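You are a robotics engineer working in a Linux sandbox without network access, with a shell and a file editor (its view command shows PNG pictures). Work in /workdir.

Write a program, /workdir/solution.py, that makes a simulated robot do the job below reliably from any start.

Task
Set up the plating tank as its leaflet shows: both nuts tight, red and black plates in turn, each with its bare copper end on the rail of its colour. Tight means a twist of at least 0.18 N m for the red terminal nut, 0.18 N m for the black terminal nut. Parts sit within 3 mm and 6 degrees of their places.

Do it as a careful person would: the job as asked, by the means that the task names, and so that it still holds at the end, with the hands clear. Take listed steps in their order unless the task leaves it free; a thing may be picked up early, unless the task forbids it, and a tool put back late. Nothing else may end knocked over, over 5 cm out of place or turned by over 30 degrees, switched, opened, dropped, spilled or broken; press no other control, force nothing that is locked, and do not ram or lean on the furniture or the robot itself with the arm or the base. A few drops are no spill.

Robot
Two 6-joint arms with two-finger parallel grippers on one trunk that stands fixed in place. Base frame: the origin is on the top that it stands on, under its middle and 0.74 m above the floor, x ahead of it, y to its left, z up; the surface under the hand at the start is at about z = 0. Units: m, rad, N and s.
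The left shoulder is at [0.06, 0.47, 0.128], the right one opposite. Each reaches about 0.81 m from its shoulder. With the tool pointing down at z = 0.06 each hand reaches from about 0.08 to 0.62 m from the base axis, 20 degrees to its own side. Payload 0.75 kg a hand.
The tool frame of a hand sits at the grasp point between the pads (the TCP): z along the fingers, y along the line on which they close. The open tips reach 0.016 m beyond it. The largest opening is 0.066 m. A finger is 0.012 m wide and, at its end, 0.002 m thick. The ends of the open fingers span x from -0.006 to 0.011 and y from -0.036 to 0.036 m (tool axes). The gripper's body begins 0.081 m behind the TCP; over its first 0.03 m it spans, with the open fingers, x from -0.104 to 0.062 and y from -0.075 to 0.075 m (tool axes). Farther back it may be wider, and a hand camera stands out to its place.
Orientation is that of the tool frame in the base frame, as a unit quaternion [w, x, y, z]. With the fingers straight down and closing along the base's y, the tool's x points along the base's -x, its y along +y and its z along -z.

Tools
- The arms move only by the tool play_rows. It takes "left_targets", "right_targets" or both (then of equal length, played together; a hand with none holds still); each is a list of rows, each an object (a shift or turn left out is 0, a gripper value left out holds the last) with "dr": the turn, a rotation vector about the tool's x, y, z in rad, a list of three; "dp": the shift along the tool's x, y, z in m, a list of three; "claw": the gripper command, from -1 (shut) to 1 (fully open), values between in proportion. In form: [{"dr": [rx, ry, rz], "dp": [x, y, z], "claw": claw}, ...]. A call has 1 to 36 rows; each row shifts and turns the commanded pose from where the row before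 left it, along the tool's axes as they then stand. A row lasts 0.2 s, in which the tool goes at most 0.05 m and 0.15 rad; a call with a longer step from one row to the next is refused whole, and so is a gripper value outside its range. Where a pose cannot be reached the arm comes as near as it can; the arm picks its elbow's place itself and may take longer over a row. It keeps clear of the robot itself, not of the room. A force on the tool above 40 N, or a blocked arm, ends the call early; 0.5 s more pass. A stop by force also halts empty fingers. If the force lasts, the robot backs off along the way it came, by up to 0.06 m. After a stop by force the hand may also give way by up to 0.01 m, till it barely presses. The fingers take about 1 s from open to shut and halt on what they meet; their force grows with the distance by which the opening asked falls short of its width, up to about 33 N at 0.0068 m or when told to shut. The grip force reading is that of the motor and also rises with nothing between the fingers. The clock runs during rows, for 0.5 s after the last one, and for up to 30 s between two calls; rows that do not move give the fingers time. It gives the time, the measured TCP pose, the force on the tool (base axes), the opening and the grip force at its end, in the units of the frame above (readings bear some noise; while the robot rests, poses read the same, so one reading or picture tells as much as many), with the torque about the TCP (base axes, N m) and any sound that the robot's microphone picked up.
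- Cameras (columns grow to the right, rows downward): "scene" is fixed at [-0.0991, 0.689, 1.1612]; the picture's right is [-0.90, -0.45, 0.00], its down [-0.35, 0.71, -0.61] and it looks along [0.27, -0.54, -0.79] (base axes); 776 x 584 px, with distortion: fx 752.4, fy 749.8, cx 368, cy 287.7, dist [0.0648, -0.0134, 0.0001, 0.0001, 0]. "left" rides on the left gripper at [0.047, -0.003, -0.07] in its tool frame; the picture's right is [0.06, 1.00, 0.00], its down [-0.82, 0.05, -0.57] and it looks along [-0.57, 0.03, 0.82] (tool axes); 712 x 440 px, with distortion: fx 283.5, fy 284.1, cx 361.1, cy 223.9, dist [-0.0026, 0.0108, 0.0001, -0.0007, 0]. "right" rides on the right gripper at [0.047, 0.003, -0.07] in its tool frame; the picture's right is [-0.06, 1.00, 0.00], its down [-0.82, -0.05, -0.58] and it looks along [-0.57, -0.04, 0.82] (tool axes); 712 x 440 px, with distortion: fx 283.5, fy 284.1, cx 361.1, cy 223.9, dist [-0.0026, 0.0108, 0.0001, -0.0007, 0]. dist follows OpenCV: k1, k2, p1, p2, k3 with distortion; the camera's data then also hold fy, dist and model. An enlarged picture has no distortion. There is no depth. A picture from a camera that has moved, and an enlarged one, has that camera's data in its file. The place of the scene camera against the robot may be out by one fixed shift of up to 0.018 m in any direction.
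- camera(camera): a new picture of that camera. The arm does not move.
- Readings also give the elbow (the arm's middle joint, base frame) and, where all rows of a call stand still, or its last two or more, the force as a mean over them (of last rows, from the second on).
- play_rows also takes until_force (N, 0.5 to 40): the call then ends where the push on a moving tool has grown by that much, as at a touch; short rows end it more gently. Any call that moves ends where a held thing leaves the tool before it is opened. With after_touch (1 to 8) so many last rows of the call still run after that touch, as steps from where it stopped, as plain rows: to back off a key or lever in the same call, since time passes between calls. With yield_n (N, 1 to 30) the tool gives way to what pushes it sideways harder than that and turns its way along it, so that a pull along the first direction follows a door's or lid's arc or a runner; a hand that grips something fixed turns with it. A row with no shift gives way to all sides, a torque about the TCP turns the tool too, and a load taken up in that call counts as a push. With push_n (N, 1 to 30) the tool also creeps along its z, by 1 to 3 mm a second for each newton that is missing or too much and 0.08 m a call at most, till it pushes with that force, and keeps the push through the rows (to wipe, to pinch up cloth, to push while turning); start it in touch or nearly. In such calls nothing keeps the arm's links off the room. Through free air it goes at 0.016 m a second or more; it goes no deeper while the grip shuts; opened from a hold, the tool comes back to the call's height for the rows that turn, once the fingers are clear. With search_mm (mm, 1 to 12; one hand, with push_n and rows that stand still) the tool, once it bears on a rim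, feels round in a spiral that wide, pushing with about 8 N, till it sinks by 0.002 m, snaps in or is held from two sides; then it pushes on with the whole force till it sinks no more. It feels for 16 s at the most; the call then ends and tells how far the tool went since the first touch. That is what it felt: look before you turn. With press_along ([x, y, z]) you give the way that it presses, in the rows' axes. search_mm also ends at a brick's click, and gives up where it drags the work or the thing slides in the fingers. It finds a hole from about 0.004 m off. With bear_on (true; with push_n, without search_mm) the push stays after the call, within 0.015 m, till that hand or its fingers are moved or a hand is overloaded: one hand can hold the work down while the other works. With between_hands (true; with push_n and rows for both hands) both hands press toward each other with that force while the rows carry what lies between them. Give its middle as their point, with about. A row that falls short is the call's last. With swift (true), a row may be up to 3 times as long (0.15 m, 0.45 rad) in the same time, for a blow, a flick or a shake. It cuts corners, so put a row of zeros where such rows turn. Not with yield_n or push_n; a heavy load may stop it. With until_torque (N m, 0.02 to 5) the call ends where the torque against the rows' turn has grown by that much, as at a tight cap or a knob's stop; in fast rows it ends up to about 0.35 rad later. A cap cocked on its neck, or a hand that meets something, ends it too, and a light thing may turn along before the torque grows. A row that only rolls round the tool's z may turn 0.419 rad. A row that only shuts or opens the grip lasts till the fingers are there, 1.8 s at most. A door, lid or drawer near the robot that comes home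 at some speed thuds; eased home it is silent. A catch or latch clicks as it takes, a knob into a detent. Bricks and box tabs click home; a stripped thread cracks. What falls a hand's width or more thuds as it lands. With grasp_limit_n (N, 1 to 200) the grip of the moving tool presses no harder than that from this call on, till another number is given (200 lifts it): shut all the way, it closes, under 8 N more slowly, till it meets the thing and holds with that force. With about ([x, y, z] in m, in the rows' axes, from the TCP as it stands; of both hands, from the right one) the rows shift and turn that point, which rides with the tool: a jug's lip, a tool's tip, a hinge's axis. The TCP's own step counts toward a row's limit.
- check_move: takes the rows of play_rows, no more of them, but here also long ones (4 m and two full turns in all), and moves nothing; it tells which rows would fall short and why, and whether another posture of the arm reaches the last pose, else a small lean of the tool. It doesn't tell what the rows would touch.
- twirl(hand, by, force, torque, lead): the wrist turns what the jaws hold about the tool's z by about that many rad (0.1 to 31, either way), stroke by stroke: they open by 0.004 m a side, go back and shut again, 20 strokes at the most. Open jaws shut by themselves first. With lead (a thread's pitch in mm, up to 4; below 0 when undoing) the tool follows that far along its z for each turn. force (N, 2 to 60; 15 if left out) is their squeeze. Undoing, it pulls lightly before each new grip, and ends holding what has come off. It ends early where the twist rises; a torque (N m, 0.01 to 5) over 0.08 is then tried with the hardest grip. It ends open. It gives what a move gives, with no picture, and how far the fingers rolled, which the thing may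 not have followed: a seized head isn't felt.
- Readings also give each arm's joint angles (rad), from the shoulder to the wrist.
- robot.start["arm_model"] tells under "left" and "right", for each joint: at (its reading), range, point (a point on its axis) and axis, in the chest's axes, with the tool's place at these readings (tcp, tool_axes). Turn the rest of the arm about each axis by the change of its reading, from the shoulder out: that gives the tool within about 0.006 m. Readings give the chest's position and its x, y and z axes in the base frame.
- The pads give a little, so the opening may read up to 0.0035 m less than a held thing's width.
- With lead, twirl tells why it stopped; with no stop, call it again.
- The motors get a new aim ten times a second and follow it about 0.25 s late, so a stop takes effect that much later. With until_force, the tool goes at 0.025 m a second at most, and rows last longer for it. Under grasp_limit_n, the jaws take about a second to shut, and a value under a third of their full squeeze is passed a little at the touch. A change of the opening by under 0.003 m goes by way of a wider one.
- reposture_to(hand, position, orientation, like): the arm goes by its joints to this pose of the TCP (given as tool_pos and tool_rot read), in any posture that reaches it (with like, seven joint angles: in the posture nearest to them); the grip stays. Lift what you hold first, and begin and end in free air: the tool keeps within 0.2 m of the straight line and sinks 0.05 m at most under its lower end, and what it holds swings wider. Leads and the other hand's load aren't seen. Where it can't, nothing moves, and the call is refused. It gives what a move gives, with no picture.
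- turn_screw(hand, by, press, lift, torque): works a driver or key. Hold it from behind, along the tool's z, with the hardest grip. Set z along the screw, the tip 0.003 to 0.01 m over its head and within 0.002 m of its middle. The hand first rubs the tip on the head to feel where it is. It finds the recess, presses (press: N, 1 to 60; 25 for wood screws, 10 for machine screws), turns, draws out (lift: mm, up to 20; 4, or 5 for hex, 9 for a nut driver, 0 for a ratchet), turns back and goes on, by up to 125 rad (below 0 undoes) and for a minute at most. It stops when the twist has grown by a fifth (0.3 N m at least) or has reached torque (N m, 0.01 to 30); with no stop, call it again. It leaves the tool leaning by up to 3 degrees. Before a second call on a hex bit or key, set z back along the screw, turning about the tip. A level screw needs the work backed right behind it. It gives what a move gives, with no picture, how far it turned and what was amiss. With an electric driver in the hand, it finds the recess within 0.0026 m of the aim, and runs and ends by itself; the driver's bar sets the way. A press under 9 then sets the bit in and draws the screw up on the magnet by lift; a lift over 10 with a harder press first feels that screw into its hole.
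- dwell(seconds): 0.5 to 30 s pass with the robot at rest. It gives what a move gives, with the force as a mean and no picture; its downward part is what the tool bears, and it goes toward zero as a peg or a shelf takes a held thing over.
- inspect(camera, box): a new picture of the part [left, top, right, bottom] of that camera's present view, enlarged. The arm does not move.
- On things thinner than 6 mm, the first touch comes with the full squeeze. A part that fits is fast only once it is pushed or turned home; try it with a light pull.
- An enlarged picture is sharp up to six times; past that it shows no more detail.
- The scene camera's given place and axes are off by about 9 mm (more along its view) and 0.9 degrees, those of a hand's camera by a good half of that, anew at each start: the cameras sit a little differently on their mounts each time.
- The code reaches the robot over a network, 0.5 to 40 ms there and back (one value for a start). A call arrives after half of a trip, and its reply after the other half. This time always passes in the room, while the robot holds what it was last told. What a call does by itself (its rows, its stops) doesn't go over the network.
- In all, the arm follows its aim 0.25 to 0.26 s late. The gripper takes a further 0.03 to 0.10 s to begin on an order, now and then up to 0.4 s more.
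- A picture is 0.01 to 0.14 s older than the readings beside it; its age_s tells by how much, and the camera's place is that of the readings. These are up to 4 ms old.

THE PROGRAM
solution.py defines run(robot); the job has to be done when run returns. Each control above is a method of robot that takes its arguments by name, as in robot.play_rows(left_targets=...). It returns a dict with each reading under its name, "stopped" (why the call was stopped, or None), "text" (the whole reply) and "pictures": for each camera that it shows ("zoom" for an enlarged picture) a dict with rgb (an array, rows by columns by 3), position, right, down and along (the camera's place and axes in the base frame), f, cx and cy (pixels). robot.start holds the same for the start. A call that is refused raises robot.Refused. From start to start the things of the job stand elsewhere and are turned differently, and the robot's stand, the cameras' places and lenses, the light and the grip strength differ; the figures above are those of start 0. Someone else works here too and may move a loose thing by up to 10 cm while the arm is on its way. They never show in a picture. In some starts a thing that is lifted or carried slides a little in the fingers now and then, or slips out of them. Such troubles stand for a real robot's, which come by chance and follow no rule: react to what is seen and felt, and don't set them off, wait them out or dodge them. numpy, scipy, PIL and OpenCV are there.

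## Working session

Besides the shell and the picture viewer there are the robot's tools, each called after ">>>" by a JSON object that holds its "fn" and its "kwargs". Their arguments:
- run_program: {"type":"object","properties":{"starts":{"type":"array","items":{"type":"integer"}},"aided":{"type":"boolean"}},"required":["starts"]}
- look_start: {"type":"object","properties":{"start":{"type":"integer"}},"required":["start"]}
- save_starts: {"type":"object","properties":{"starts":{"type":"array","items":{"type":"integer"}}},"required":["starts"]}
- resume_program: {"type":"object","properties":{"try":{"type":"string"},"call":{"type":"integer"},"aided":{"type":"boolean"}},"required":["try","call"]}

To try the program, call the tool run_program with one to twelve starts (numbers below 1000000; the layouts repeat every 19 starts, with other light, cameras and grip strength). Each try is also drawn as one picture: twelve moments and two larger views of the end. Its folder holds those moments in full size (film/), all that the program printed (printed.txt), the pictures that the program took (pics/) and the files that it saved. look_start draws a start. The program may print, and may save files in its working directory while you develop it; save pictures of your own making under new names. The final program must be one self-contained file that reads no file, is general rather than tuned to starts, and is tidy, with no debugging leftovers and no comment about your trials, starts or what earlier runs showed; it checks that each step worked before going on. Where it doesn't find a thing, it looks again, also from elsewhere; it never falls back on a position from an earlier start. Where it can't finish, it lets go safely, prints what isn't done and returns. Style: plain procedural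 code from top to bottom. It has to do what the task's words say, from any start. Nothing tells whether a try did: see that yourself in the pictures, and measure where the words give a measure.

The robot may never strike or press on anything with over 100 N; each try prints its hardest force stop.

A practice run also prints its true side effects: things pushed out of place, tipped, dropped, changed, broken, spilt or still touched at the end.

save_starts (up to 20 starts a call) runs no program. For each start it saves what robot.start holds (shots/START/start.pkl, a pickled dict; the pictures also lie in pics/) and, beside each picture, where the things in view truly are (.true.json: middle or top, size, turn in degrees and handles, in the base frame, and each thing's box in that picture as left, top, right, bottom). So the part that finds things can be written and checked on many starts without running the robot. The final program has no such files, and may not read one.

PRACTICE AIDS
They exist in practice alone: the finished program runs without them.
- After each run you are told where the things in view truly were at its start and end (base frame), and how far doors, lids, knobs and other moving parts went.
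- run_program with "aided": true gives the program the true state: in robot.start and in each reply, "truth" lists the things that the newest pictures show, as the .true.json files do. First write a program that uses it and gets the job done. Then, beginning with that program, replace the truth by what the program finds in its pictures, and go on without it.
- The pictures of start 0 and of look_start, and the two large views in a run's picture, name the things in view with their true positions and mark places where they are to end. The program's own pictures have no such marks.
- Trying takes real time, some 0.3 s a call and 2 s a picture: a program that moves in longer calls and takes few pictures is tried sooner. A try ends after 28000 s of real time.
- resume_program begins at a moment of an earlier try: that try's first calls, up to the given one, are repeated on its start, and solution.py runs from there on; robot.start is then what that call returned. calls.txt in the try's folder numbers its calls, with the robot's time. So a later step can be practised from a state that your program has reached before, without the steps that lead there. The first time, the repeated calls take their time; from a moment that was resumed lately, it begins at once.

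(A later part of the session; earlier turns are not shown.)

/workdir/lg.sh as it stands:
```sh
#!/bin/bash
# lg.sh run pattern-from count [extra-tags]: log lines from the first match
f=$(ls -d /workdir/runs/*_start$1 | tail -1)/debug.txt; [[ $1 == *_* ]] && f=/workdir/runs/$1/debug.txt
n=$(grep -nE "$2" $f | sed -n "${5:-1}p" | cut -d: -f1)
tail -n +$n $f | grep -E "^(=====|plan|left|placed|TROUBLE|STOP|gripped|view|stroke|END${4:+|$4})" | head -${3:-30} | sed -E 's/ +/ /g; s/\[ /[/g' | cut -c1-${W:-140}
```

>>> {"fn": "run_program", "kwargs": {"starts": [154,157,160,166,169,170,152,153,155,158,159,164]}}

```text
start 154: the program ran to its end; ended at 2775 s after 1921 calls; force stops 1, the hardest at 40 N; side effects: none; picture: runs/027_start154/film.png
truly, at the start (base frame, m): plating tank middle [0.363, 0.009, 0.054], turned -14.0 degrees; air sparger middle [0.314, 0.302, 0.069], turned -1.0 degrees; red bus rail middle [0.305, 0.499, 0.007], turned 8.0 degrees; black bus rail middle [0.35, 0.372, 0.023], turned -1.0 degrees; anode plate middle [0.309, -0.141, 0.062], turned -94.0 degrees; cathode plate middle [0.299, -0.268, 0.062], turned -94.0 degrees; anode plate middle [0.306, -0.172, 0.062], turned -94.0 degrees; cathode plate middle [0.296, -0.3, 0.062], turned -94.0 degrees; anode plate middle [0.304, -0.204, 0.062], turned -94.0 degrees; cathode plate middle [0.294, -0.332, 0.062], turned -94.0 degrees; anode plate middle [0.301, -0.236, 0.062], turned -94.0 degrees; immersion heater middle [0.389, 0.229, 0.053], turned -91.0 degrees; stem thermometer middle [0.334, 0.23, 0.053], turned -91.0 degrees; reference probe middle [0.284, 0.23, 0.053], turned -91.0 degrees; red terminal nut middle [0.471, 0.333, 0.017], turned 71.0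 degrees; black terminal nut middle [0.54, 0.335, 0.009], turned 145.0 degrees
truly, at the end (base frame, m): plating tank middle [0.359, 0.002, 0.054], turned -17.0 degrees; air sparger middle [0.359, 0.003, 0.077], turned -17.0 degrees; red bus rail middle [0.374, 0.05, 0.103], turned 163.0 degrees; black bus rail middle [0.344, -0.045, 0.103], turned 163.0 degrees; anode plate middle [0.336, 0.009, 0.081], turned -17.0 degrees; cathode plate middle [0.359, 0.003, 0.081], turned 163.0 degrees; anode plate middle [0.382, -0.004, 0.081], turned -17.0 degrees; cathode plate middle [0.405, -0.011, 0.081], turned 163.0 degrees; anode plate middle [0.428, -0.019, 0.081], turned -17.0 degrees; cathode plate middle [0.313, 0.017, 0.081], turned 163.0 degrees; anode plate middle [0.29, 0.024, 0.081], turned -17.0 degrees; immersion heater middle [0.257, 0.034, 0.081], turned -134.0 degrees; stem thermometer middle [0.455, -0.047, 0.081], turned -13.0 degrees; reference probe middle [0.466, -0.012, 0.081], turned 97.0 degrees; red terminal nut middle [0.473, 0.019, 0.109], turned -164.0 degrees; black terminal nut middle [0.443, -0.076, 0.109], turned -30.0 degrees
Trouble: the black rail is 4.4 mm and 2 degrees off its place.
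Trouble: the black nut does not go in.
Trouble: the right arm was stopped (stopped in row 1 (right hand): the force on the tool passed its limit at 40 N (the readings are from after the stop); the commanded pose is now the measured one).
Trouble: the black nut does not go in.
Trouble: the black nut is off its stud.
Trouble: the red plate 1 has slid in the fingers.
Trouble: the red plate 3 has slid in the fingers.
Trouble: the right arm was stopped (stopped in row 11 (right hand): the held thing left the tool; the commanded pose is now the measured one).
Trouble: the heater does not go in.
The tank is set up.

start 157: the program ran to its end; ended at 1679 s after 1248 calls; force stops 0; side effects: none; picture: runs/027_start157/film.png
truly, at the start (base frame, m): plating tank middle [0.19, 0.135, 0.054], turned 168.0 degrees; air sparger middle [0.315, 0.421, 0.069], turned 6.0 degrees; red bus rail middle [0.274, 0.581, 0.012], turned -142.0 degrees; black bus rail middle [0.343, 0.494, 0.023], turned 6.0 degrees; anode plate middle [0.337, -0.017, 0.062], turned -101.0 degrees; cathode plate middle [0.311, -0.142, 0.062], turned -101.0 degrees; anode plate middle [0.33, -0.048, 0.062], turned -101.0 degrees; cathode plate middle [0.305, -0.174, 0.062], turned -101.0 degrees; anode plate middle [0.324, -0.08, 0.062], turned -101.0 degrees; cathode plate middle [0.299, -0.205, 0.062], turned -101.0 degrees; anode plate middle [0.318, -0.111, 0.062], turned -101.0 degrees; immersion heater middle [0.398, 0.357, 0.053], turned -84.0 degrees; stem thermometer middle [0.343, 0.351, 0.053], turned -84.0 degrees; reference probe middle [0.293, 0.346, 0.053], turned -84.0 degrees; red terminal nut middle [0.407, 0.104, 0.009], turned 164.0 degrees; black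 terminal nut middle [0.409, 0.192, 0.009], turned 142.0 degrees
truly, at the end (base frame, m): plating tank middle [0.188, 0.137, 0.054], turned 167.0 degrees; air sparger middle [0.19, 0.139, 0.077], turned 167.0 degrees; red bus rail middle [0.177, 0.088, 0.103], turned -13.0 degrees; black bus rail middle [0.199, 0.186, 0.103], turned 167.0 degrees; anode plate middle [0.118, 0.152, 0.081], turned 167.0 degrees; cathode plate middle [0.141, 0.147, 0.081], turned -13.0 degrees; anode plate middle [0.258, 0.121, 0.081], turned 167.0 degrees; cathode plate middle [0.235, 0.127, 0.081], turned -13.0 degrees; anode plate middle [0.211, 0.13, 0.081], turned 167.0 degrees; cathode plate middle [0.188, 0.137, 0.081], turned -13.0 degrees; anode plate middle [0.165, 0.141, 0.081], turned 167.0 degrees; immersion heater middle [0.293, 0.113, 0.081], turned -96.0 degrees; stem thermometer middle [0.088, 0.179, 0.081], turned -171.0 degrees; reference probe middle [0.08, 0.144, 0.081], turned -143.0 degrees; red terminal nut middle [0.075, 0.112, 0.109], turned 122.0 degrees; black terminal nut middle [0.098, 0.21, 0.109], turned -129.0 degrees
The tank is set up.

start 160: the program ran to its end; ended at 1498 s after 821 calls; force stops 0; side effects: none; picture: runs/027_start160/film.png
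truly, at the start (base frame, m): plating tank middle [0.225, 0.013, 0.054], turned -9.0 degrees; air sparger middle [0.271, 0.266, 0.069], turned -2.0 degrees; red bus rail middle [0.344, 0.451, 0.007], turned -6.0 degrees; black bus rail middle [0.233, 0.341, 0.021], turned 5.0 degrees; anode plate middle [0.244, -0.187, 0.062], turned -78.0 degrees; cathode plate middle [0.271, -0.312, 0.062], turned -78.0 degrees; anode plate middle [0.251, -0.218, 0.062], turned -78.0 degrees; cathode plate middle [0.277, -0.343, 0.062], turned -78.0 degrees; anode plate middle [0.258, -0.25, 0.062], turned -78.0 degrees; cathode plate middle [0.284, -0.375, 0.062], turned -78.0 degrees; anode plate middle [0.264, -0.281, 0.062], turned -78.0 degrees; immersion heater middle [0.343, 0.191, 0.053], turned -92.0 degrees; stem thermometer middle [0.289, 0.193, 0.053], turned -92.0 degrees; reference probe middle [0.239, 0.195, 0.053], turned -92.0 degrees; red terminal nut middle [0.433, 0.348, 0.017], turned -134.0 degrees; black terminal nut middle [0.19, 0.164, 0.011], turned 66.0 degrees
truly, at the end (base frame, m): plating tank middle [0.225, 0.013, 0.054], turned -9.0 degrees; air sparger middle [0.224, 0.013, 0.077], turned -9.0 degrees; red bus rail middle [0.233, 0.062, 0.103], turned 171.0 degrees; black bus rail middle [0.216, -0.036, 0.103], turned 171.0 degrees; anode plate middle [0.244, -0.187, 0.062], turned -78.0 degrees; cathode plate middle [0.271, -0.312, 0.062], turned -78.0 degrees; anode plate middle [0.251, -0.218, 0.062], turned -78.0 degrees; cathode plate middle [0.277, -0.343, 0.062], turned -78.0 degrees; anode plate middle [0.258, -0.25, 0.062], turned -78.0 degrees; cathode plate middle [0.284, -0.375, 0.062], turned -78.0 degrees; anode plate middle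 [0.264, -0.281, 0.062], turned -78.0 degrees; immersion heater middle [0.343, 0.191, 0.053], turned -92.0 degrees; stem thermometer middle [0.289, 0.193, 0.053], turned -92.0 degrees; reference probe middle [0.239, 0.195, 0.053], turned -92.0 degrees; red terminal nut middle [0.336, 0.045, 0.109], turned 49.0 degrees; black terminal nut middle [0.475, 0.502, 0.011], turned 99.0 degrees
Not done: red plate 1, red plate 2, red plate 3, red plate 4, black plate 1, black plate 2, black plate 3, heater, probe, thermometer, black nut.

start 166: the program ran to its end; ended at 2054 s after 1391 calls; force stops 0; side effects: none; picture: runs/027_start166/film.png
truly, at the start (base frame, m): plating tank middle [0.26, 0.008, 0.054], turned -154.0 degrees; air sparger middle [0.269, 0.267, 0.069], turned 0.0 degrees; red bus rail middle [0.295, 0.456, 0.007], turned -13.0 degrees; black bus rail middle [0.305, 0.337, 0.023], turned 0.0 degrees; anode plate middle [0.269, -0.187, 0.062], turned -84.0 degrees; cathode plate middle [0.284, -0.314, 0.062], turned -84.0 degrees; anode plate middle [0.273, -0.219, 0.062], turned -84.0 degrees; cathode plate middle [0.287, -0.346, 0.062], turned -84.0 degrees; anode plate middle [0.277, -0.25, 0.062], turned -84.0 degrees; cathode plate middle [0.291, -0.378, 0.062], turned -84.0 degrees; anode plate middle [0.28, -0.282, 0.062], turned -84.0 degrees; immersion heater middle [0.345, 0.195, 0.053], turned -90.0 degrees; stem thermometer middle [0.29, 0.195, 0.053], turned -90.0 degrees; reference probe middle [0.24, 0.195, 0.053], turned -90.0 degrees; black terminal nut middle [0.304, 0.153, 0.009], turned -174.0 degrees; rail board middle [0.305, 0.285, 0.024], turned -90.0 degrees
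truly, at the end (base frame, m): plating tank middle [0.26, 0.007, 0.054], turned -154.0 degrees; air sparger middle [0.26, 0.009, 0.077], turned -154.0 degrees; red bus rail middle [0.282, -0.038, 0.103], turned 26.0 degrees; black bus rail middle [0.239, 0.052, 0.103], turned 26.0 degrees; anode plate middle [0.196, -0.026, 0.081], turned -154.0 degrees; cathode plate middle [0.26, 0.007, 0.081], turned 26.0 degrees; anode plate middle [0.282, 0.018, 0.081], turned -154.0 degrees; cathode plate middle [0.303, 0.028, 0.081], turned 26.0 degrees; anode plate middle [0.325, 0.039, 0.081], turned -154.0 degrees; cathode plate middle [0.217, -0.015, 0.081], turned 26.0 degrees; anode plate middle [0.238, -0.002, 0.081], turned -154.0 degrees; immersion heater middle [0.356, 0.054, 0.081], turned -82.0 degrees; stem thermometer middle [0.157, -0.024, 0.081], turned 131.0 degrees; reference probe middle [0.172, -0.056, 0.081], turned 114.0 degrees; red terminal nut middle [0.189, -0.083, 0.109], turned 111.0 degrees; black terminal nut middle [0.145, 0.006, 0.109], turned -172.0 degrees
Trouble: the red rail is not where it was.
Trouble: the right arm was stopped (stopped in row 11 (right hand): the held thing left the tool; the commanded pose is now the measured one).
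Trouble: the red plate 2 is 3.2 mm and 1 degrees off its place.
The tank is set up.

start 169: the program ran to its end; ended at 1872 s after 1321 calls; force stops 0; side effects: none; picture: runs/027_start169/film.png
truly, at the start (base frame, m): plating tank middle [0.326, -0.109, 0.054], turned 178.0 degrees; air sparger middle [0.319, 0.167, 0.069], turned 0.0 degrees; red bus rail middle [0.33, 0.377, 0.007], turned -1.0 degrees; black bus rail middle [0.354, 0.323, 0.007], turned -174.0 degrees; anode plate middle [0.343, -0.29, 0.062], turned -88.0 degrees; cathode plate middle [0.347, -0.418, 0.062], turned -88.0 degrees; anode plate middle [0.344, -0.322, 0.062], turned -88.0 degrees; cathode plate middle [0.348, -0.45, 0.062], turned -88.0 degrees; anode plate middle [0.345, -0.354, 0.062], turned -88.0 degrees; cathode plate middle [0.35, -0.482, 0.062], turned -88.0 degrees; anode plate middle [0.346, -0.386, 0.062], turned -88.0 degrees; immersion heater middle [0.395, 0.095, 0.053], turned -90.0 degrees; stem thermometer middle [0.34, 0.095, 0.053], turned -90.0 degrees; reference probe middle [0.29, 0.095, 0.053], turned -90.0 degrees; red terminal nut middle [0.221, 0.083, 0.017], turned 101.0 degrees; black terminal nut middle [0.491, 0.183, 0.017], turned 77.0 degrees
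truly, at the end (base frame, m): plating tank middle [0.327, -0.108, 0.054], turned 177.0 degrees; air sparger middle [0.327, -0.109, 0.077], turned 177.0 degrees; red bus rail middle [0.324, -0.158, 0.103], turned 177.0 degrees; black bus rail middle [0.329, -0.057, 0.103], turned -3.0 degrees; anode plate middle [0.303, -0.107, 0.081], turned 177.0 degrees; cathode plate middle [0.279, -0.106, 0.081], turned -3.0 degrees; anode plate middle [0.255, -0.105, 0.081], turned 177.0 degrees; cathode plate middle [0.327, -0.108, 0.081], turned -3.0 degrees; anode plate middle [0.399, -0.111, 0.081], turned 177.0 degrees; cathode plate middle [0.375, -0.11, 0.081], turned -3.0 degrees; anode plate middle [0.351, -0.109, 0.081], turned 177.0 degrees; immersion heater middle [0.433, -0.113, 0.081], turned -173.0 degrees; stem thermometer middle [0.221, -0.085, 0.081], turned -1.0 degrees; reference probe middle [0.219, -0.12, 0.081], turned -71.0 degrees; red terminal nut middle [0.22, -0.153, 0.109], turned -115.0 degrees; black terminal nut middle [0.225, -0.053, 0.109], turned -11.0 degrees
Trouble: the red rail is not where it was.
The tank is set up.

start 170: the program ran to its end; ended at 1868 s after 1375 calls; force stops 0; side effects: none; picture: runs/027_start170/film.png
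truly, at the start (base frame, m): plating tank middle [0.294, -0.12, 0.054], turned 178.0 degrees; air sparger middle [0.314, 0.173, 0.069], turned -1.0 degrees; red bus rail middle [0.351, 0.289, 0.023], turned -1.0 degrees; black bus rail middle [0.284, -0.021, 0.007], turned 2.0 degrees; anode plate middle [0.259, -0.313, 0.062], turned -55.0 degrees; cathode plate middle [0.332, -0.418, 0.062], turned -55.0 degrees; anode plate middle [0.277, -0.339, 0.062], turned -55.0 degrees; cathode plate middle [0.35, -0.444, 0.062], turned -55.0 degrees; anode plate middle [0.295, -0.365, 0.062], turned -55.0 degrees; cathode plate middle [0.369, -0.47, 0.062], turned -55.0 degrees; anode plate middle [0.314, -0.391, 0.062], turned -55.0 degrees; immersion heater middle [0.389, 0.1, 0.053], turned -91.0 degrees; stem thermometer middle [0.334, 0.101, 0.053], turned -91.0 degrees; reference probe middle [0.284, 0.102, 0.053], turned -91.0 degrees; red terminal nut middle [0.514, 0.158, 0.009], turned -173.0 degrees; black terminal nut middle [0.453, 0.145, 0.017], turned -167.0 degrees
truly, at the end (base frame, m): plating tank middle [0.294, -0.117, 0.054], turned 176.0 degrees; air sparger middle [0.295, -0.115, 0.077], turned 176.0 degrees; red bus rail middle [0.291, -0.167, 0.103], turned -4.0 degrees; black bus rail middle [0.297, -0.066, 0.103], turned 176.0 degrees; anode plate middle [0.223, -0.111, 0.081], turned 176.0 degrees; cathode plate middle [0.342, -0.118, 0.081], turned -4.0 degrees; anode plate middle [0.27, -0.114, 0.081], turned 176.0 degrees; cathode plate middle [0.294, -0.117, 0.081], turned -4.0 degrees; anode plate middle [0.318, -0.117, 0.081], turned 176.0 degrees; cathode plate middle [0.246, -0.114, 0.081], turned -4.0 degrees; anode plate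 middle [0.366, -0.12, 0.081], turned 176.0 degrees; immersion heater middle [0.4, -0.123, 0.081], turned -158.0 degrees; stem thermometer middle [0.188, -0.092, 0.081], turned -50.0 degrees; reference probe middle [0.186, -0.127, 0.081], turned 123.0 degrees; red terminal nut middle [0.187, -0.16, 0.109], turned 11.0 degrees; black terminal nut middle [0.193, -0.06, 0.109], turned 45.0 degrees
The tank is set up.

start 152: the program ran to its end; ended at 1876 s after 1375 calls; force stops 0; side effects: none; picture: runs/027_start152/film.png
truly, at the start (base frame, m): plating tank middle [0.268, -0.053, 0.054], turned -153.0 degrees; air sparger middle [0.319, 0.217, 0.069], turned 0.0 degrees; red bus rail middle [0.369, 0.367, 0.016], turned -159.0 degrees; black bus rail middle [0.355, 0.287, 0.023], turned 0.0 degrees; anode plate middle [0.365, -0.237, 0.062], turned -114.0 degrees; cathode plate middle [0.312, -0.354, 0.062], turned -114.0 degrees; anode plate middle [0.351, -0.266, 0.062], turned -114.0 degrees; cathode plate middle [0.299, -0.383, 0.062], turned -114.0 degrees; anode plate middle [0.338, -0.295, 0.062], turned -114.0 degrees; cathode plate middle [0.286, -0.412, 0.062], turned -114.0 degrees; anode plate middle [0.325, -0.325, 0.062], turned -114.0 degrees; immersion heater middle [0.395, 0.145, 0.053], turned -90.0 degrees; stem thermometer middle [0.34, 0.145, 0.053], turned -90.0 degrees; reference probe middle [0.29, 0.145, 0.053], turned -90.0 degrees; red terminal nut middle [0.468, 0.112, 0.009], turned 66.0 degrees; black terminal nut middle [0.53, 0.209, 0.009], turned -104.0 degrees
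truly, at the end (base frame, m): plating tank middle [0.268, -0.052, 0.054], turned -154.0 degrees; air sparger middle [0.268, -0.052, 0.077], turned -154.0 degrees; red bus rail middle [0.29, -0.097, 0.103], turned 26.0 degrees; black bus rail middle [0.246, -0.007, 0.103], turned -154.0 degrees; anode plate middle [0.332, -0.021, 0.081], turned -154.0 degrees; cathode plate middle [0.268, -0.052, 0.081], turned 26.0 degrees; anode plate middle [0.289, -0.042, 0.081], turned -154.0 degrees; cathode plate middle [0.311, -0.031, 0.081], turned 26.0 degrees; anode plate middle [0.203, -0.083, 0.081], turned -154.0 degrees; cathode plate middle [0.225, -0.073, 0.081], turned 26.0 degrees; anode plate middle [0.246, -0.062, 0.081], turned -154.0 degrees; immersion heater middle [0.365, -0.005, 0.081], turned -79.0 degrees; stem thermometer middle [0.163, -0.083, 0.081], turned -32.0 degrees; reference probe middle [0.179, -0.115, 0.081], turned -77.0 degrees; red terminal nut middle [0.196, -0.142, 0.109], turned 180.0 degrees; black terminal nut middle [0.152, -0.052, 0.109], turned 131.0 degrees
Trouble: the sparger is 2.1 mm and 0 degrees off its place.
Trouble: the red plate 4 has slipped out of the fingers.
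Trouble: the left arm was stopped (stopped in row 1 (right hand): the held thing left the tool; the commanded pose is now the measured one).
The tank is set up.

start 153: the program ran to its end; ended at 1799 s after 1354 calls; force stops 0; side effects: none; picture: runs/027_start153/film.png
truly, at the start (base frame, m): plating tank middle [0.339, -0.001, 0.054], turned 115.0 degrees; air sparger middle [0.269, 0.267, 0.069], turned 0.0 degrees; red bus rail middle [0.377, 0.441, 0.007], turned -164.0 degrees; black bus rail middle [0.305, 0.337, 0.023], turned 0.0 degrees; anode plate middle [0.275, -0.188, 0.062], turned -96.0 degrees; cathode plate middle [0.262, -0.316, 0.062], turned -96.0 degrees; anode plate middle [0.272, -0.22, 0.062], turned -96.0 degrees; cathode plate middle [0.259, -0.348, 0.062], turned -96.0 degrees; anode plate middle [0.269, -0.252, 0.062], turned -96.0 degrees; cathode plate middle [0.256, -0.379, 0.062], turned -96.0 degrees; anode plate middle [0.265, -0.284, 0.062], turned -96.0 degrees; immersion heater middle [0.345, 0.195, 0.053], turned -90.0 degrees; stem thermometer middle [0.29, 0.195, 0.053], turned -90.0 degrees; reference probe middle [0.24, 0.195, 0.053], turned -90.0 degrees; red terminal nut middle [0.223, 0.396, 0.017], turned 147.0 degrees; black terminal nut middle [0.484, 0.358, 0.009], turned 95.0 degrees
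truly, at the end (base frame, m): plating tank middle [0.338, 0.001, 0.054], turned 115.0 degrees; air sparger middle [0.338, 0.001, 0.077], turned 114.0 degrees; red bus rail middle [0.293, -0.02, 0.103], turned -65.0 degrees; black bus rail middle [0.384, 0.022, 0.103], turned 115.0 degrees; anode plate middle [0.307, 0.066, 0.081], turned 115.0 degrees; cathode plate middle [0.318, 0.045, 0.081], turned -65.0 degrees; anode plate middle [0.349, -0.021, 0.081], turned 115.0 degrees; cathode plate middle [0.338, 0.002, 0.081], turned -65.0 degrees; anode plate middle [0.368, -0.065, 0.081], turned 115.0 degrees; cathode plate middle [0.357, -0.043, 0.081], turned -65.0 degrees; anode plate middle [0.328, 0.024, 0.081], turned 115.0 degrees; immersion heater middle [0.382, -0.096, 0.081], turned -14.0 degrees; stem thermometer middle [0.31, 0.106, 0.081], turned -6.0 degrees; reference probe middle [0.277, 0.092, 0.081], turned -49.0 degrees; red terminal nut middle [0.249, 0.075, 0.109], turned -112.0 degrees; black terminal nut middle [0.34, 0.117, 0.109], turned 75.0 degrees
Trouble: the red plate 3 is 3.2 mm and 1 degrees off its place.
The tank is set up.

start 155: the program ran to its end; ended at 1975 s after 1285 calls; force stops 0; side effects: none; picture: runs/027_start155/film.png
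truly, at the start (base frame, m): plating tank middle [0.238, -0.023, 0.054], turned -16.0 degrees; air sparger middle [0.219, 0.267, 0.069], turned 0.0 degrees; red bus rail middle [0.255, 0.383, 0.023], turned 0.0 degrees; black bus rail middle [0.304, 0.416, 0.007], turned -3.0 degrees; anode plate middle [0.208, -0.188, 0.062], turned -107.0 degrees; cathode plate middle [0.172, -0.311, 0.062], turned -107.0 degrees; anode plate middle [0.199, -0.219, 0.062], turned -107.0 degrees; cathode plate middle [0.162, -0.342, 0.062], turned -107.0 degrees; anode plate middle [0.19, -0.25, 0.062], turned -107.0 degrees; cathode plate middle [0.153, -0.372, 0.062], turned -107.0 degrees; anode plate middle [0.181, -0.28, 0.062], turned -107.0 degrees; immersion heater middle [0.295, 0.195, 0.053], turned -90.0 degrees; stem thermometer middle [0.24, 0.195, 0.053], turned -90.0 degrees; reference probe middle [0.19, 0.195, 0.053], turned -90.0 degrees; red terminal nut middle [0.339, 0.109, 0.009], turned -162.0 degrees; black terminal nut middle [0.127, 0.109, 0.009], turned -74.0 degrees
truly, at the end (base frame, m): plating tank middle [0.244, -0.02, 0.054], turned -19.0 degrees; air sparger middle [0.242, -0.021, 0.077], turned -20.0 degrees; red bus rail middle [0.26, 0.027, 0.103], turned 161.0 degrees; black bus rail middle [0.227, -0.067, 0.103], turned 161.0 degrees; anode plate middle [0.176, 0.003, 0.081], turned -19.0 degrees; cathode plate middle [0.289, -0.034, 0.081], turned 161.0 degrees; anode plate middle [0.312, -0.044, 0.081], turned -20.0 degrees; cathode plate middle [0.199, -0.003, 0.081], turned 161.0 degrees; anode plate middle [0.266, -0.029, 0.081], turned -19.0 degrees; cathode plate middle [0.244, -0.02, 0.081], turned 161.0 degrees; anode plate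 middle [0.221, -0.013, 0.081], turned -19.0 degrees; immersion heater middle [0.143, 0.016, 0.081], turned -45.0 degrees; stem thermometer middle [0.339, -0.073, 0.081], turned 156.0 degrees; reference probe middle [0.351, -0.039, 0.081], turned 86.0 degrees; red terminal nut middle [0.358, -0.007, 0.109], turned 8.0 degrees; black terminal nut middle [0.325, -0.102, 0.109], turned -162.0 degrees
Trouble: the black nut is not where it was.
The tank is set up.

start 158: the program ran to its end; ended at 1916 s after 1292 calls; force stops 0; side effects: none; picture: runs/027_start158/film.png
truly, at the start (base frame, m): plating tank middle [0.263, -0.034, 0.054], turned -179.0 degrees; air sparger middle [0.318, 0.284, 0.069], turned 1.0 degrees; red bus rail middle [0.366, 0.477, 0.007], turned 163.0 degrees; black bus rail middle [0.353, 0.355, 0.023], turned 1.0 degrees; anode plate middle [0.272, -0.19, 0.062], turned -76.0 degrees; cathode plate middle [0.303, -0.314, 0.062], turned -76.0 degrees; anode plate middle [0.28, -0.221, 0.062], turned -76.0 degrees; cathode plate middle [0.311, -0.345, 0.062], turned -76.0 degrees; anode plate middle [0.288, -0.252, 0.062], turned -76.0 degrees; cathode plate middle [0.318, -0.376, 0.062], turned -76.0 degrees; anode plate middle [0.295, -0.283, 0.062], turned -76.0 degrees; immersion heater middle [0.396, 0.214, 0.053], turned -89.0 degrees; stem thermometer middle [0.341, 0.213, 0.053], turned -89.0 degrees; reference probe middle [0.291, 0.212, 0.053], turned -89.0 degrees; red terminal nut middle [0.464, 0.208, 0.017], turned 0.0 degrees; black terminal nut middle [0.512, 0.382, 0.013], turned -89.0 degrees
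truly, at the end (base frame, m): plating tank middle [0.263, -0.033, 0.054], turned -180.0 degrees; air sparger middle [0.264, -0.034, 0.077], turned -180.0 degrees; red bus rail middle [0.264, -0.084, 0.103], turned -180.0 degrees; black bus rail middle [0.262, 0.016, 0.103], turned -180.0 degrees; anode plate middle [0.191, -0.034, 0.081], turned -180.0 degrees; cathode plate middle [0.215, -0.034, 0.081], turned 0.0 degrees; anode plate middle [0.335, -0.032, 0.081], turned -179.0 degrees; cathode plate middle [0.311, -0.034, 0.081], turned 0.0 degrees; anode plate middle [0.239, -0.034, 0.081], turned -180.0 degrees; cathode plate middle [0.263, -0.033, 0.081], turned 0.0 degrees; anode plate middle [0.287, -0.034, 0.081], turned -179.0 degrees; immersion heater middle [0.371, -0.032, 0.081], turned 89.0 degrees; stem thermometer middle [0.156, -0.016, 0.081], turned 149.0 degrees; reference probe middle [0.157, -0.052, 0.081], turned -28.0 degrees; red terminal nut middle [0.159, -0.084, 0.109], turned -2.0 degrees; black terminal nut middle [0.159, 0.016, 0.109], turned -97.0 degrees
Trouble: the right arm was stopped (stopped in row 9 (right hand): the held thing left the tool; the commanded pose is now the measured one).
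The tank is set up.

start 159: the program ran to its end; ended at 1554 s after 1159 calls; force stops 0; side effects: none; picture: runs/027_start159/film.png
truly, at the start (base frame, m): plating tank middle [0.3, -0.104, 0.054], turned -88.0 degrees; air sparger middle [0.319, 0.167, 0.069], turned 0.0 degrees; red bus rail middle [0.441, 0.316, 0.012], turned 10.0 degrees; black bus rail middle [0.447, 0.108, 0.015], turned 97.0 degrees; anode plate middle [0.326, -0.284, 0.062], turned -89.0 degrees; cathode plate middle [0.328, -0.412, 0.062], turned -89.0 degrees; anode plate middle [0.326, -0.316, 0.062], turned -89.0 degrees; cathode plate middle [0.329, -0.444, 0.062], turned -89.0 degrees; anode plate middle [0.327, -0.348, 0.062], turned -89.0 degrees; cathode plate middle [0.329, -0.476, 0.062], turned -89.0 degrees; anode plate middle [0.328, -0.38, 0.062], turned -89.0 degrees; immersion heater middle [0.395, 0.095, 0.053], turned -90.0 degrees; stem thermometer middle [0.34, 0.095, 0.053], turned -90.0 degrees; reference probe middle [0.29, 0.095, 0.053], turned -90.0 degrees; red terminal nut middle [0.514, 0.254, 0.009], turned -169.0 degrees; black terminal nut middle [0.446, -0.117, 0.009], turned 48.0 degrees
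truly, at the end (base frame, m): plating tank middle [0.298, -0.105, 0.054], turned -89.0 degrees; air sparger middle [0.298, -0.104, 0.077], turned -89.0 degrees; red bus rail middle [0.347, -0.105, 0.103], turned 91.0 degrees; black bus rail middle [0.249, -0.106, 0.103], turned 91.0 degrees; anode plate middle [0.297, -0.033, 0.081], turned -89.0 degrees; cathode plate middle [0.298, -0.057, 0.081], turned 91.0 degrees; anode plate middle [0.298, -0.129, 0.081], turned -89.0 degrees; cathode plate middle [0.299, -0.153, 0.081], turned 91.0 degrees; anode plate middle [0.299, -0.177, 0.081], turned -89.0 degrees; cathode plate middle [0.298, -0.105, 0.081], turned 91.0 degrees; anode plate middle [0.297, -0.081, 0.081], turned -89.0 degrees; immersion heater middle [0.296, 0.002, 0.081], turned 138.0 degrees; stem thermometer middle [0.281, -0.212, 0.081], turned -15.0 degrees; reference probe middle [0.317, -0.211, 0.081], turned 31.0 degrees; red terminal nut middle [0.35, -0.208, 0.109], turned -24.0 degrees; black terminal nut middle [0.25, -0.21, 0.109], turned -125.0 degrees
The tank is set up.

start 164: the program ran to its end; ended at 1647 s after 1160 calls; force stops 0; side effects: none; picture: runs/027_start164/film.png
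truly, at the start (base frame, m): plating tank middle [0.264, -0.03, 0.054], turned -91.0 degrees; air sparger middle [0.269, 0.217, 0.069], turned 0.0 degrees; red bus rail middle [0.268, 0.413, 0.012], turned -116.0 degrees; black bus rail middle [0.305, 0.287, 0.023], turned 0.0 degrees; anode plate middle [0.311, -0.245, 0.062], turned -97.0 degrees; cathode plate middle [0.296, -0.372, 0.062], turned -97.0 degrees; anode plate middle [0.307, -0.277, 0.062], turned -97.0 degrees; cathode plate middle [0.292, -0.404, 0.062], turned -97.0 degrees; anode plate middle [0.303, -0.308, 0.062], turned -97.0 degrees; cathode plate middle [0.288, -0.436, 0.062], turned -97.0 degrees; anode plate middle [0.299, -0.34, 0.062], turned -97.0 degrees; immersion heater middle [0.345, 0.145, 0.053], turned -90.0 degrees; stem thermometer middle [0.29, 0.145, 0.053], turned -90.0 degrees; reference probe middle [0.24, 0.145, 0.053], turned -90.0 degrees; red terminal nut middle [0.469, 0.274, 0.009], turned -125.0 degrees; black terminal nut middle [0.146, -0.02, 0.009], turned -13.0 degrees
truly, at the end (base frame, m): plating tank middle [0.263, -0.031, 0.054], turned -92.0 degrees; air sparger middle [0.264, -0.029, 0.077], turned -92.0 degrees; red bus rail middle [0.312, -0.032, 0.103], turned -92.0 degrees; black bus rail middle [0.213, -0.029, 0.103], turned 88.0 degrees; anode plate middle [0.265, 0.041, 0.081], turned -92.0 degrees; cathode plate middle [0.265, 0.017, 0.081], turned 88.0 degrees; anode plate middle [0.264, -0.006, 0.081], turned -92.0 degrees; cathode plate middle [0.263, -0.031, 0.081], turned 88.0 degrees; anode plate middle [0.26, -0.103, 0.081], turned -92.0 degrees; cathode plate middle [0.262, -0.078, 0.081], turned 88.0 degrees; anode plate middle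 [0.262, -0.055, 0.081], turned -92.0 degrees; immersion heater middle [0.266, 0.076, 0.081], turned 149.0 degrees; stem thermometer middle [0.242, -0.138, 0.081], turned -34.0 degrees; reference probe middle [0.278, -0.138, 0.081], turned -163.0 degrees; red terminal nut middle [0.31, -0.137, 0.109], turned -33.0 degrees; black terminal nut middle [0.21, -0.134, 0.109], turned -162.0 degrees
Trouble: the black nut does not show in the fingers as it should.
The tank is set up.
```

```bash
cd /workdir; grep -H "placed sparger" runs/027_*/debug.txt | sed -E 's/ +/ /g' | cut -c14-; ls runs/027_start157; tail -3 runs/027_start157/calls.txt | cut -c1-300; for s in 154 166 152 158; do echo "--- $s"; grep -n -B14 -A6 "held thing left" runs/027_start$s/debug.txt | grep -vE "^[0-9]+-(follow|settle)" | sed -E 's/ +/ /g' | cut -c1-170 | head -24; done
```

```text
t152/debug.txt:placed sparger 2.07 0.27 [ 0.7 -2. -0.4 -2.4 -0.4 -4. ]
t152/debug.txt:placed sparger 1.21 0.16 [ 1. 0.5 -0.2 -0.3 2.2 -1.7]
t153/debug.txt:placed sparger 0.54 0.23 [-0. 0.3 -0.4 -0.3 1.7 -3.6]
t154/debug.txt:placed sparger 1.05 0.23 [-0.8 0.7 -0.1 0.7 3.4 -1.8]
t155/debug.txt:placed sparger 0.88 0.28 [-0.3 -0.9 0.1 1.5 -0. -4.7]
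t157/debug.txt:placed sparger 1.46 0.16 [-0.6 -1.4 0.1 0.9 2.4 -0.8]
t158/debug.txt:placed sparger 1.77 0.09 [-0.6 1.7 -0.4 1. 1. 0.6]
t159/debug.txt:placed sparger 0.51 0.27 [-0.2 0.5 -0.2 2.4 2.5 -3.2]
t160/debug.txt:placed sparger 0.7 0.31 [-0.8 0.1 0. 3.1 4.1 -1.7]
t164/debug.txt:placed sparger 1.75 0.14 [-1.7 0.7 -0.2 1.4 2.1 -0.2]
t166/debug.txt:placed sparger 1.07 0.41 [ 0.2 -1.3 -0. -5.5 1.2 -4.3]
t169/debug.txt:placed sparger 0.88 0.2 [0. 1. 0. 2.9 2. 0.5]
t170/debug.txt:placed sparger 1.57 0.1 [ 0.3 -1.5 -0.4 0.7 1.6 -0.3]
calls.txt
debug.txt
film
film.png
pics
printed.txt
solution.py
st
1246 1668.9 s inspect
1247 1676.7 s play_rows
1248 1678.8 s play_rows
--- 154
2891-lower 3.92 [0.3 0. 0.1]
2893-lower 0.0 [ 0.8 0.2 -0.2]
2894-gripped black plate 3 7.5 7.9 [-0.5 0. -0. -0.1 -0.2 6.4] 33.3
2895-STOP play_rows 1483 t: 2212.4
2896-left_tool_pos: [0.3491, 0.4697, 0.3771]
2897-left_tool_rot: [0.143, 0.002, 0.99, 0.001]
2898-left_wrist_force: [-0.4, 0.6, -0.1]
2899-left_torque: [0.0, 0.03, 0.01]
2900-left_gripper_width: 0.0658
2901-left_finger_force: 0.1
2902-left_joint angles: [0.0, -0.309, 0.0, 1.407, 0.0, 1.756, -0.003]
2903-left_elbow: [0.0266, 0.47
2904:TROUBLE the right arm was stopped (stopped in row 11 (right hand): the held thing left the tool; the commanded pose is now the measured one)
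2908-view 210 left call 1490 [281.6 58.4 333.3]
2910-view 211 left call 1492 [292.7 235.9 345.2]
--- 166
1467-lower 3.83 [ 0.5 -0.2 -0.7]
1469-lower 0.0 [ 0.4 -0.8 -0. ]
1470-gripped red plate 1 31.3 31.6 [ 1.4 -0. 0.5 2.1 1.5 6. ] 33.0
1471-STOP play_rows 666 t: 1160.4
1472-left_tool_pos: [0.3529, 0.4713, 0.3757]
1473-left_tool_rot: [0.143, -0.001, 0.99, 0.002]
1474-left_wrist_force: [2.4, 0.9, 2.2]
1475-left_torque: [-0.07, 0.13, -0.03]
1476-left_gripper_width: 0.0344
1477-left_finger_force: 0.0
1478-left_joint angles: [-0.002, -0.298, 0.0, 1.401, -0.003, 1.754, -0.002]
1479-left_elbow: [0.02
1480:TROUBLE the right arm was stopped (stopped in row 11 (right hand): the held thing left the tool; the commanded pose is now the measured one)
1484-view 103 left call 673 [278.8 38.8 338.1]
1486-view 104 left call 675 [290.1 217.2 349.9]
--- 152
1622-gripped red plate 4 7.1 7.9 [ 0.2 -0.6 0.7 -1.4 -2.4 0.5] 32.9
1625-view 104 right call 776 [ 326.3 -328.4 246. ]
1626-TROUBLE the red plate 4 has slipped out of the fingers
1627-STOP play_rows 777 t: 1103.6
1628-left_tool_pos: [0.3497, 0.4717, 0.3766]
1629-left_tool_rot: [0.145, -0.002, 0.989, 0.002]
1630-left_wrist_force: [-0.6, -0.8, 1.0]
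1631-left_mean force: [-0.41, -0.01, -0.06]
1632-left_torque: [0.03, 0.12, 0.06]
1633-left_gripper_width: 0.066
1634-left_finger_force: 0.0
1635-left_joint angles: [-0.003, -0.311, 0.0, 1.41, -0
1636:TROUBLE the left arm was stopped (stopped in row 1 (right hand): the held thing left the tool; the commanded pose is now the measured one)
1637-===== red plate 2 call 777 t 1103.6 cpu 105.39
1638-plan red plate 2 right 0 180 0.03 direct
1640-view 105 right call 780 [ 350.2 -267.5 185.3]
1641-sight red plate 2 0 1.0 0.25 0.25 0.26 [-0.3 -0. -0.1 0.3 1.4 -2. ] [1. 1. 1. 5. 7. 6.]
--- 158
1883-lower 3.74 [-0.4 0.2 -0.5]
1885-lower 0.0 [-0.5 -0. -0.5]
1886-gripped black plate 2 31.2 31.6 [ 0. -1.3 0.7 7.7 -3.7 -2.4] 28.5
1887-STOP play_rows 952 t: 1406.5
1888-left_tool_pos: [0.3493, 0.4698, 0.3762]
1889-left_tool_rot: [0.144, 0.0, 0.99, 0.003]
1890-left_wrist_force: [1.0, -0.2, 0.8]
1891-left_torque: [-0.01, -0.02, -0.04]
1892-left_gripper_width: 0.0347
1893-left_finger_force: 0.0
1894-left_joint angles: [0.007, -0.311, 0.0, 1.412, -0.01, 1.752, 0.003]
1895-left_elbow: [0.0255, 
1896:TROUBLE the right arm was stopped (stopped in row 9 (right hand): the held thing left the tool; the commanded pose is now the measured one)
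1900-view 128 left call 959 [270.7 74.6 339.6]
1902-view 129 left call 961 [279.9 254. 350.8]
```

```bash
cd /workdir && for s in 152 153 154 155 157 158 159 160 164 166 169 170; do grep -hE "^(plan|left|placed|slid) " runs/027_start$s/debug.txt | awk '/^plan sparger/{p=$3" "$4" "$5} /^slid/{sl=$0} /^left sparger/{l=$0} /^placed sparger/{print p, "|", l, "|", $0}' | sed -E 's/ +/ /g; s/sparger //g' | sed "s/^/$s /"; done; W=150 ./lg.sh 027_start157 '===== sparger' 90 'sight|slid|lower|line_up' | tail -62 | grep -vE "^lower" | head -40
```

```text
152 left -16 270 | left 0.11 [ 0.3 -0.7 0.1 -1.3 -1.3 -1.5] | placed 2.07 0.27 [ 0.7 -2. -0.4 -2.4 -0.4 -4. ]
152 right 16 255 | left 0.13 [ 1.4 0.4 0.2 1.5 -5.2 -2.1] | placed 1.21 0.16 [ 1. 0.5 -0.2 -0.3 2.2 -1.7]
153 right 0 270 | left -0.21 [ 0.1 0.4 -0. 1.2 -1.1 -1.8] | placed 0.54 0.23 [-0. 0.3 -0.4 -0.3 1.7 -3.6]
154 left 0 90 | left 0.17 [-0.9 0.7 0. 3.4 3.3 -1.4] | placed 1.05 0.23 [-0.8 0.7 -0.1 0.7 3.4 -1.8]
155 left 8 90 | left 0.2 [-0.3 -0.5 0.2 -0.5 0.4 -1.8] | placed 0.88 0.28 [-0.3 -0.9 0.1 1.5 -0. -4.7]
157 left 8 90 | left 0.06 [-0.3 -1.6 0.3 -1.9 0.2 0.7] | placed 1.46 0.16 [-0.6 -1.4 0.1 0.9 2.4 -0.8]
158 left 24 90 | left -0.55 [-1. 2.4 -0.7 8.1 3.7 1.6] | placed 1.77 0.09 [-0.6 1.7 -0.4 1. 1. 0.6]
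159 left 16 75 | left -0.03 [ 0. 0.7 0.1 5.5 -1.2 -3.5] | placed 0.51 0.27 [-0.2 0.5 -0.2 2.4 2.5 -3.2]
160 left 8 90 | left 0.35 [-0.6 0.4 0.3 1.8 0.8 -1. ] | placed 0.7 0.31 [-0.8 0.1 0. 3.1 4.1 -1.7]
164 left 0 90 | left 0.25 [-1.8 0.3 0.2 -0.2 4.3 0.3] | placed 1.75 0.14 [-1.7 0.7 -0.2 1.4 2.1 -0.2]
166 left -8 270 | left -0.06 [ 0.3 -1.1 -0.1 -2.7 0.4 -3.1] | placed 1.07 0.41 [ 0.2 -1.3 -0. -5.5 1.2 -4.3]
169 right 0 270 | left 0.1 [ 0.5 1. 0.7 3. -1.3 -0.3] | placed 0.88 0.2 [0. 1. 0. 2.9 2. 0.5]
170 right 0 270 | left -0.05 [ 0.2 -2.1 -0.3 -8.2 3. -0.9] | placed 1.57 0.1 [ 0.3 -1.5 -0.4 0.7 1.6 -0.3]
line_up sparger 83.0 1.0
view 18 left call 77 [275.4 119.2 213.8]
sight sparger 0 0.98 1.03 1.03 0.05 [-0.1 0. -0. 0.7 0.8 0.2] [1. 2. 1. 11. 4. 11.]
slid [-1.1 -0. 0.4 2.6 0.1 -3.2]
sight tank 0 0.96 1.17 1.31 0.27 [0. -0.2 0.1 -0. 1. -0.1] [1. 1. 1. 3. 3. 4.]
line_up sparger 83.0 0.79
view 19 left call 100 [275.5 119.2 139. ]
sight sparger 0 0.77 1.0 1.0 0.2 [-0.1 -0. -0.2 -0.4 1.4 0.9] [1. 2. 1. 11. 4. 11.]
sight sparger 1 0.77 1.0 1.0 0.0 [-0.2 -0. -0.2 -0.5 1.5 0.9] [3. 10. 3. 70. 30. 70.]
sight sparger 2 0.77 1.0 1.0 0.0 [-0.2 -0. -0.2 -0.5 1.5 0.9] [8. 30. 8. 211. 69. 209.]
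slid [-1.1 -0. 0.4 3.5 -0.4 -3.7]
sight tank 0 0.97 0.83 0.87 2.1 [-0.2 -0.4 0.4 1.5 -1. 0.6] [1. 1. 0. 3. 3. 3.]
line_up sparger 8.0 0.77
left sparger 0.06 [-0.3 -1.6 0.3 -1.9 0.2 0.7]
view 20 left call 107 [276.5 121.9 190.3]
sight tank 0 0.93 1.37 1.53 0.66 [0.1 0.2 0.1 2. -0.1 0. ] [1. 1. 0. 3. 3. 3.]
sight sparger 0 0.77 1.11 1.11 0.27 [-0.4 0.4 -0.2 2.9 2.3 -1.6] [1. 1. 1. 27. 27. 27.]
sight sparger 1 0.76 1.11 1.11 0.08 [-0.4 0.4 -0.3 2.9 2.3 -1.6] [2. 2. 2. 32. 32. 32.]
sight sparger 2 0.77 1.11 1.11 0.02 [-0.4 0.4 -0.2 2.9 2.3 -1.6] [5. 5. 5. 59. 59. 59.]
placed sparger 1.46 0.16 [-0.6 -1.4 0.1 0.9 2.4 -0.8]
===== black rail call 108 t 215.7 cpu 38.34
plan black rail left 0 180 2.68 direct
view 21 left call 112 [357.3 496.7 165.5]
sight black rail 0 0.89 0.43 0.45 0.37 [-0.1 0.4 -0.1 -1.4 4.6 -1.3] [2. 2. 1. 19. 11. 8.]
view 22 left call 114 [357.1 495.8 80.1]
sight black rail 0 0.79 0.35 0.37 0.3 [-0.2 0.1 -0.1 -1.5 1.6 -0.8] [1. 1. 1. 14. 7. 5.]
sight black rail 1 0.8 0.36 0.38 0.09 [-0.3 0.1 -0. -1.4 1.9 -1. ] [2. 2. 1. 15. 9. 18.]
sight black rail 2 0.81 0.36 0.38 0.03 [-0.2 0.1 -0.2 -1.7 1.5 -0.9] [5. 5. 2. 19. 15. 53.]
view 23 left call 117 [357. 495.8 50.3]
sight black rail 0 0.74 0.31 0.32 2.45 [0.1 -0.5 0.5 -0.3 0.9 -0.9] [0. 0. 1. 11. 5. 4.]
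sight black rail 1 0.75 0.31 0.33 0.94 [-0.1 -0.5 0.7 -0.3 0.1 -1.1] [2. 2. 1. 12. 7. 18.]
sight black rail 2 0.74 0.31 0.33 0.48 [-0.1 -0.5 0.9 -0.5 1.4 -1.2] [5. 5. 1. 17. 14. 53.]
gripped black rail 13.5 13.6 [-0.9 -0.7 0.6 1.2 -0.7 -1.1] 33.4
view 24 left call 126 [356.5 494.3 168.2]
sight black rail 0 0.65 0.24 0.26 0.22 [-0.3 -0. 0.4 1.8 0.9 -2.9] [2. 1. 2. 11. 37. 11.]
sight black rail 1 0.68 0.25 0.27 0.15 [-0.6 -0. 0.6 4. 0.4 -3. ] [3. 1. 3. 30. 78. 30.]ls: cannot access '/workdir/runs/*_start027_start157': No such file or directory
```

```bash
cd /workdir && for s in 152 153 154 155 157 158 159 164 166 169 170; do grep -hE "^(plan|left|placed|slid) " runs/027_start$s/debug.txt | awk '/^plan .* plate/{p=$5" "$6" "$7} /^left .* plate/{l=$0} /^placed .* plate/{if($5>1.5) print p, "|", l, "|", $0}' | sed -E 's/ +/ /g; s/(red|black) plate . //' | sed "s/^/$s /"; done; cat runs/027_*/debug.txt | grep -E "^placed .* plate" | awk '{print $5}' | sort -n | awk '{a[NR]=$1} END{print NR, a[int(NR*.25)],a[int(NR*.5)],a[int(NR*.75)],a[int(NR*.9)]}'
```

```text
152 right 0 180 | left 1.96 [-0.1 0.1 2.1 7.4 4.7 0.6] | placed red plate 2 1.58 0.52 [-0. -0.1 1.5 0.6 9. -0. ]
153 right 0 270 | left -0.12 [-0.9 -0.3 4.6 -1.8 6.8 1.1] | placed red plate 3 3.21 0.71 [-1.1 -0.8 2.9 12.1 2.3 0.6]
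154 right 16 180 | left 0.56 [-1.5 0. 2.1 -1. 6.7 -0.2] | placed black plate 1 1.9 0.21 [-1.4 0. 1.3 -1. 2.9 1.9]
155 right -8 90 | left 0.68 [-0.8 -0.2 0.7 -1. 5.7 1. ] | placed black plate 3 1.62 0.2 [-1.5 -0.1 0.5 1.7 -1.5 2.7]
157 left 16 0 | left 0.17 [ 1.4 0.2 0.2 2.9 -10.9 2.6] | placed red plate 2 1.64 0.36 [ 1.6 0.3 0.2 -0.6 -5.4 3.3]
157 right -24 180 | left 0.86 [ 0.3 -0.3 2.4 -0.4 -2.1 -1.1] | placed black plate 1 1.69 0.38 [-0.3 -0.4 1.6 2.2 6.1 -1.5]
166 right 16 180 | left 3.39 [ 2.2 0.1 3.4 2.8 0.5 -2.3] | placed red plate 2 3.19 0.73 [ 1.5 -0.1 2.8 4.5 11.6 -2.5]
166 left 0 180 | left 0.95 [-0.3 0. 3. -1.3 0. 2.2] | placed red plate 2 2.4 0.84 [-0.7 -0. 2.2 2.3 14.5 1.8]
170 right 8 180 | left 0.83 [-1.2 0.7 0.9 4.6 10.8 -0.4] | placed red plate 3 1.67 0.25 [-1.2 0.6 1. -1.5 3.7 1.5]
79 0.57 0.79 1.02 1.58
```

```bash
cd /workdir && W=150 ./lg.sh 027_start160 '===== black nut' 70 2>/dev/null | grep -v "^view" | head -60
```

```text
===== black nut call 369 t 590.4 cpu 71.54
plan black nut left 40 345 13.71 [435. 510. 4.9]
gripped black nut 24.8 25.6 [0.4 -0.5 1.1 0.2 -2. 1.2] 32.6
left black nut -0.9 [0.9 -1.5 -0.1 -4.6 -3.5 -4.2]
===== black nut call 408 t 668.9 cpu 89.75
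plan black nut left 0 0 8.03 [480. 525. 4.9]
gripped black nut 25.0 25.6 [0.7 0.4 -0.2 -0.7 2.2 2.4] 32.8
left black nut -0.22 [-0.9 -1.3 -0.4 -1.9 18.3 -5.7]
===== black nut call 446 t 743.1 cpu 126.88
plan black nut left 0 0 8.0 [450. 510. 4.9]
gripped black nut 24.4 25.6 [-0.5 0.6 -0. -4. -1.1 -1.1] 32.5
left black nut -0.17 [-0.6 0. -0.5 -6. 7.8 -10.9]
===== black nut call 483 t 813.7 cpu 159.17
plan black nut left 0 0 8.0 [300. 525. 4.9]
gripped black nut 24.3 25.6 [0.2 -0.2 0.2 4.3 -3.2 -1.5] 32.6
left black nut -0.58 [0.1 0.2 -0.9 1.2 5.9 5.1]
===== black nut call 525 t 899.5 cpu 186.99
plan black nut left 0 0 8.0 [510. 495. 4.9]
gripped black nut 23.9 25.6 [0.7 -0.1 0.7 0.6 4.3 1.1] 33.2
left black nut 0.4 [-0.7 -0.3 0.2 -4. 8.8 -8.7]
===== black nut call 566 t 973.0 cpu 204.05
plan black nut left 0 0 8.0 [105. 210. 4.9]
gripped black nut 24.2 25.6 [0.1 -0.2 -0.1 1.5 -1.1 1.7] 33.0
```

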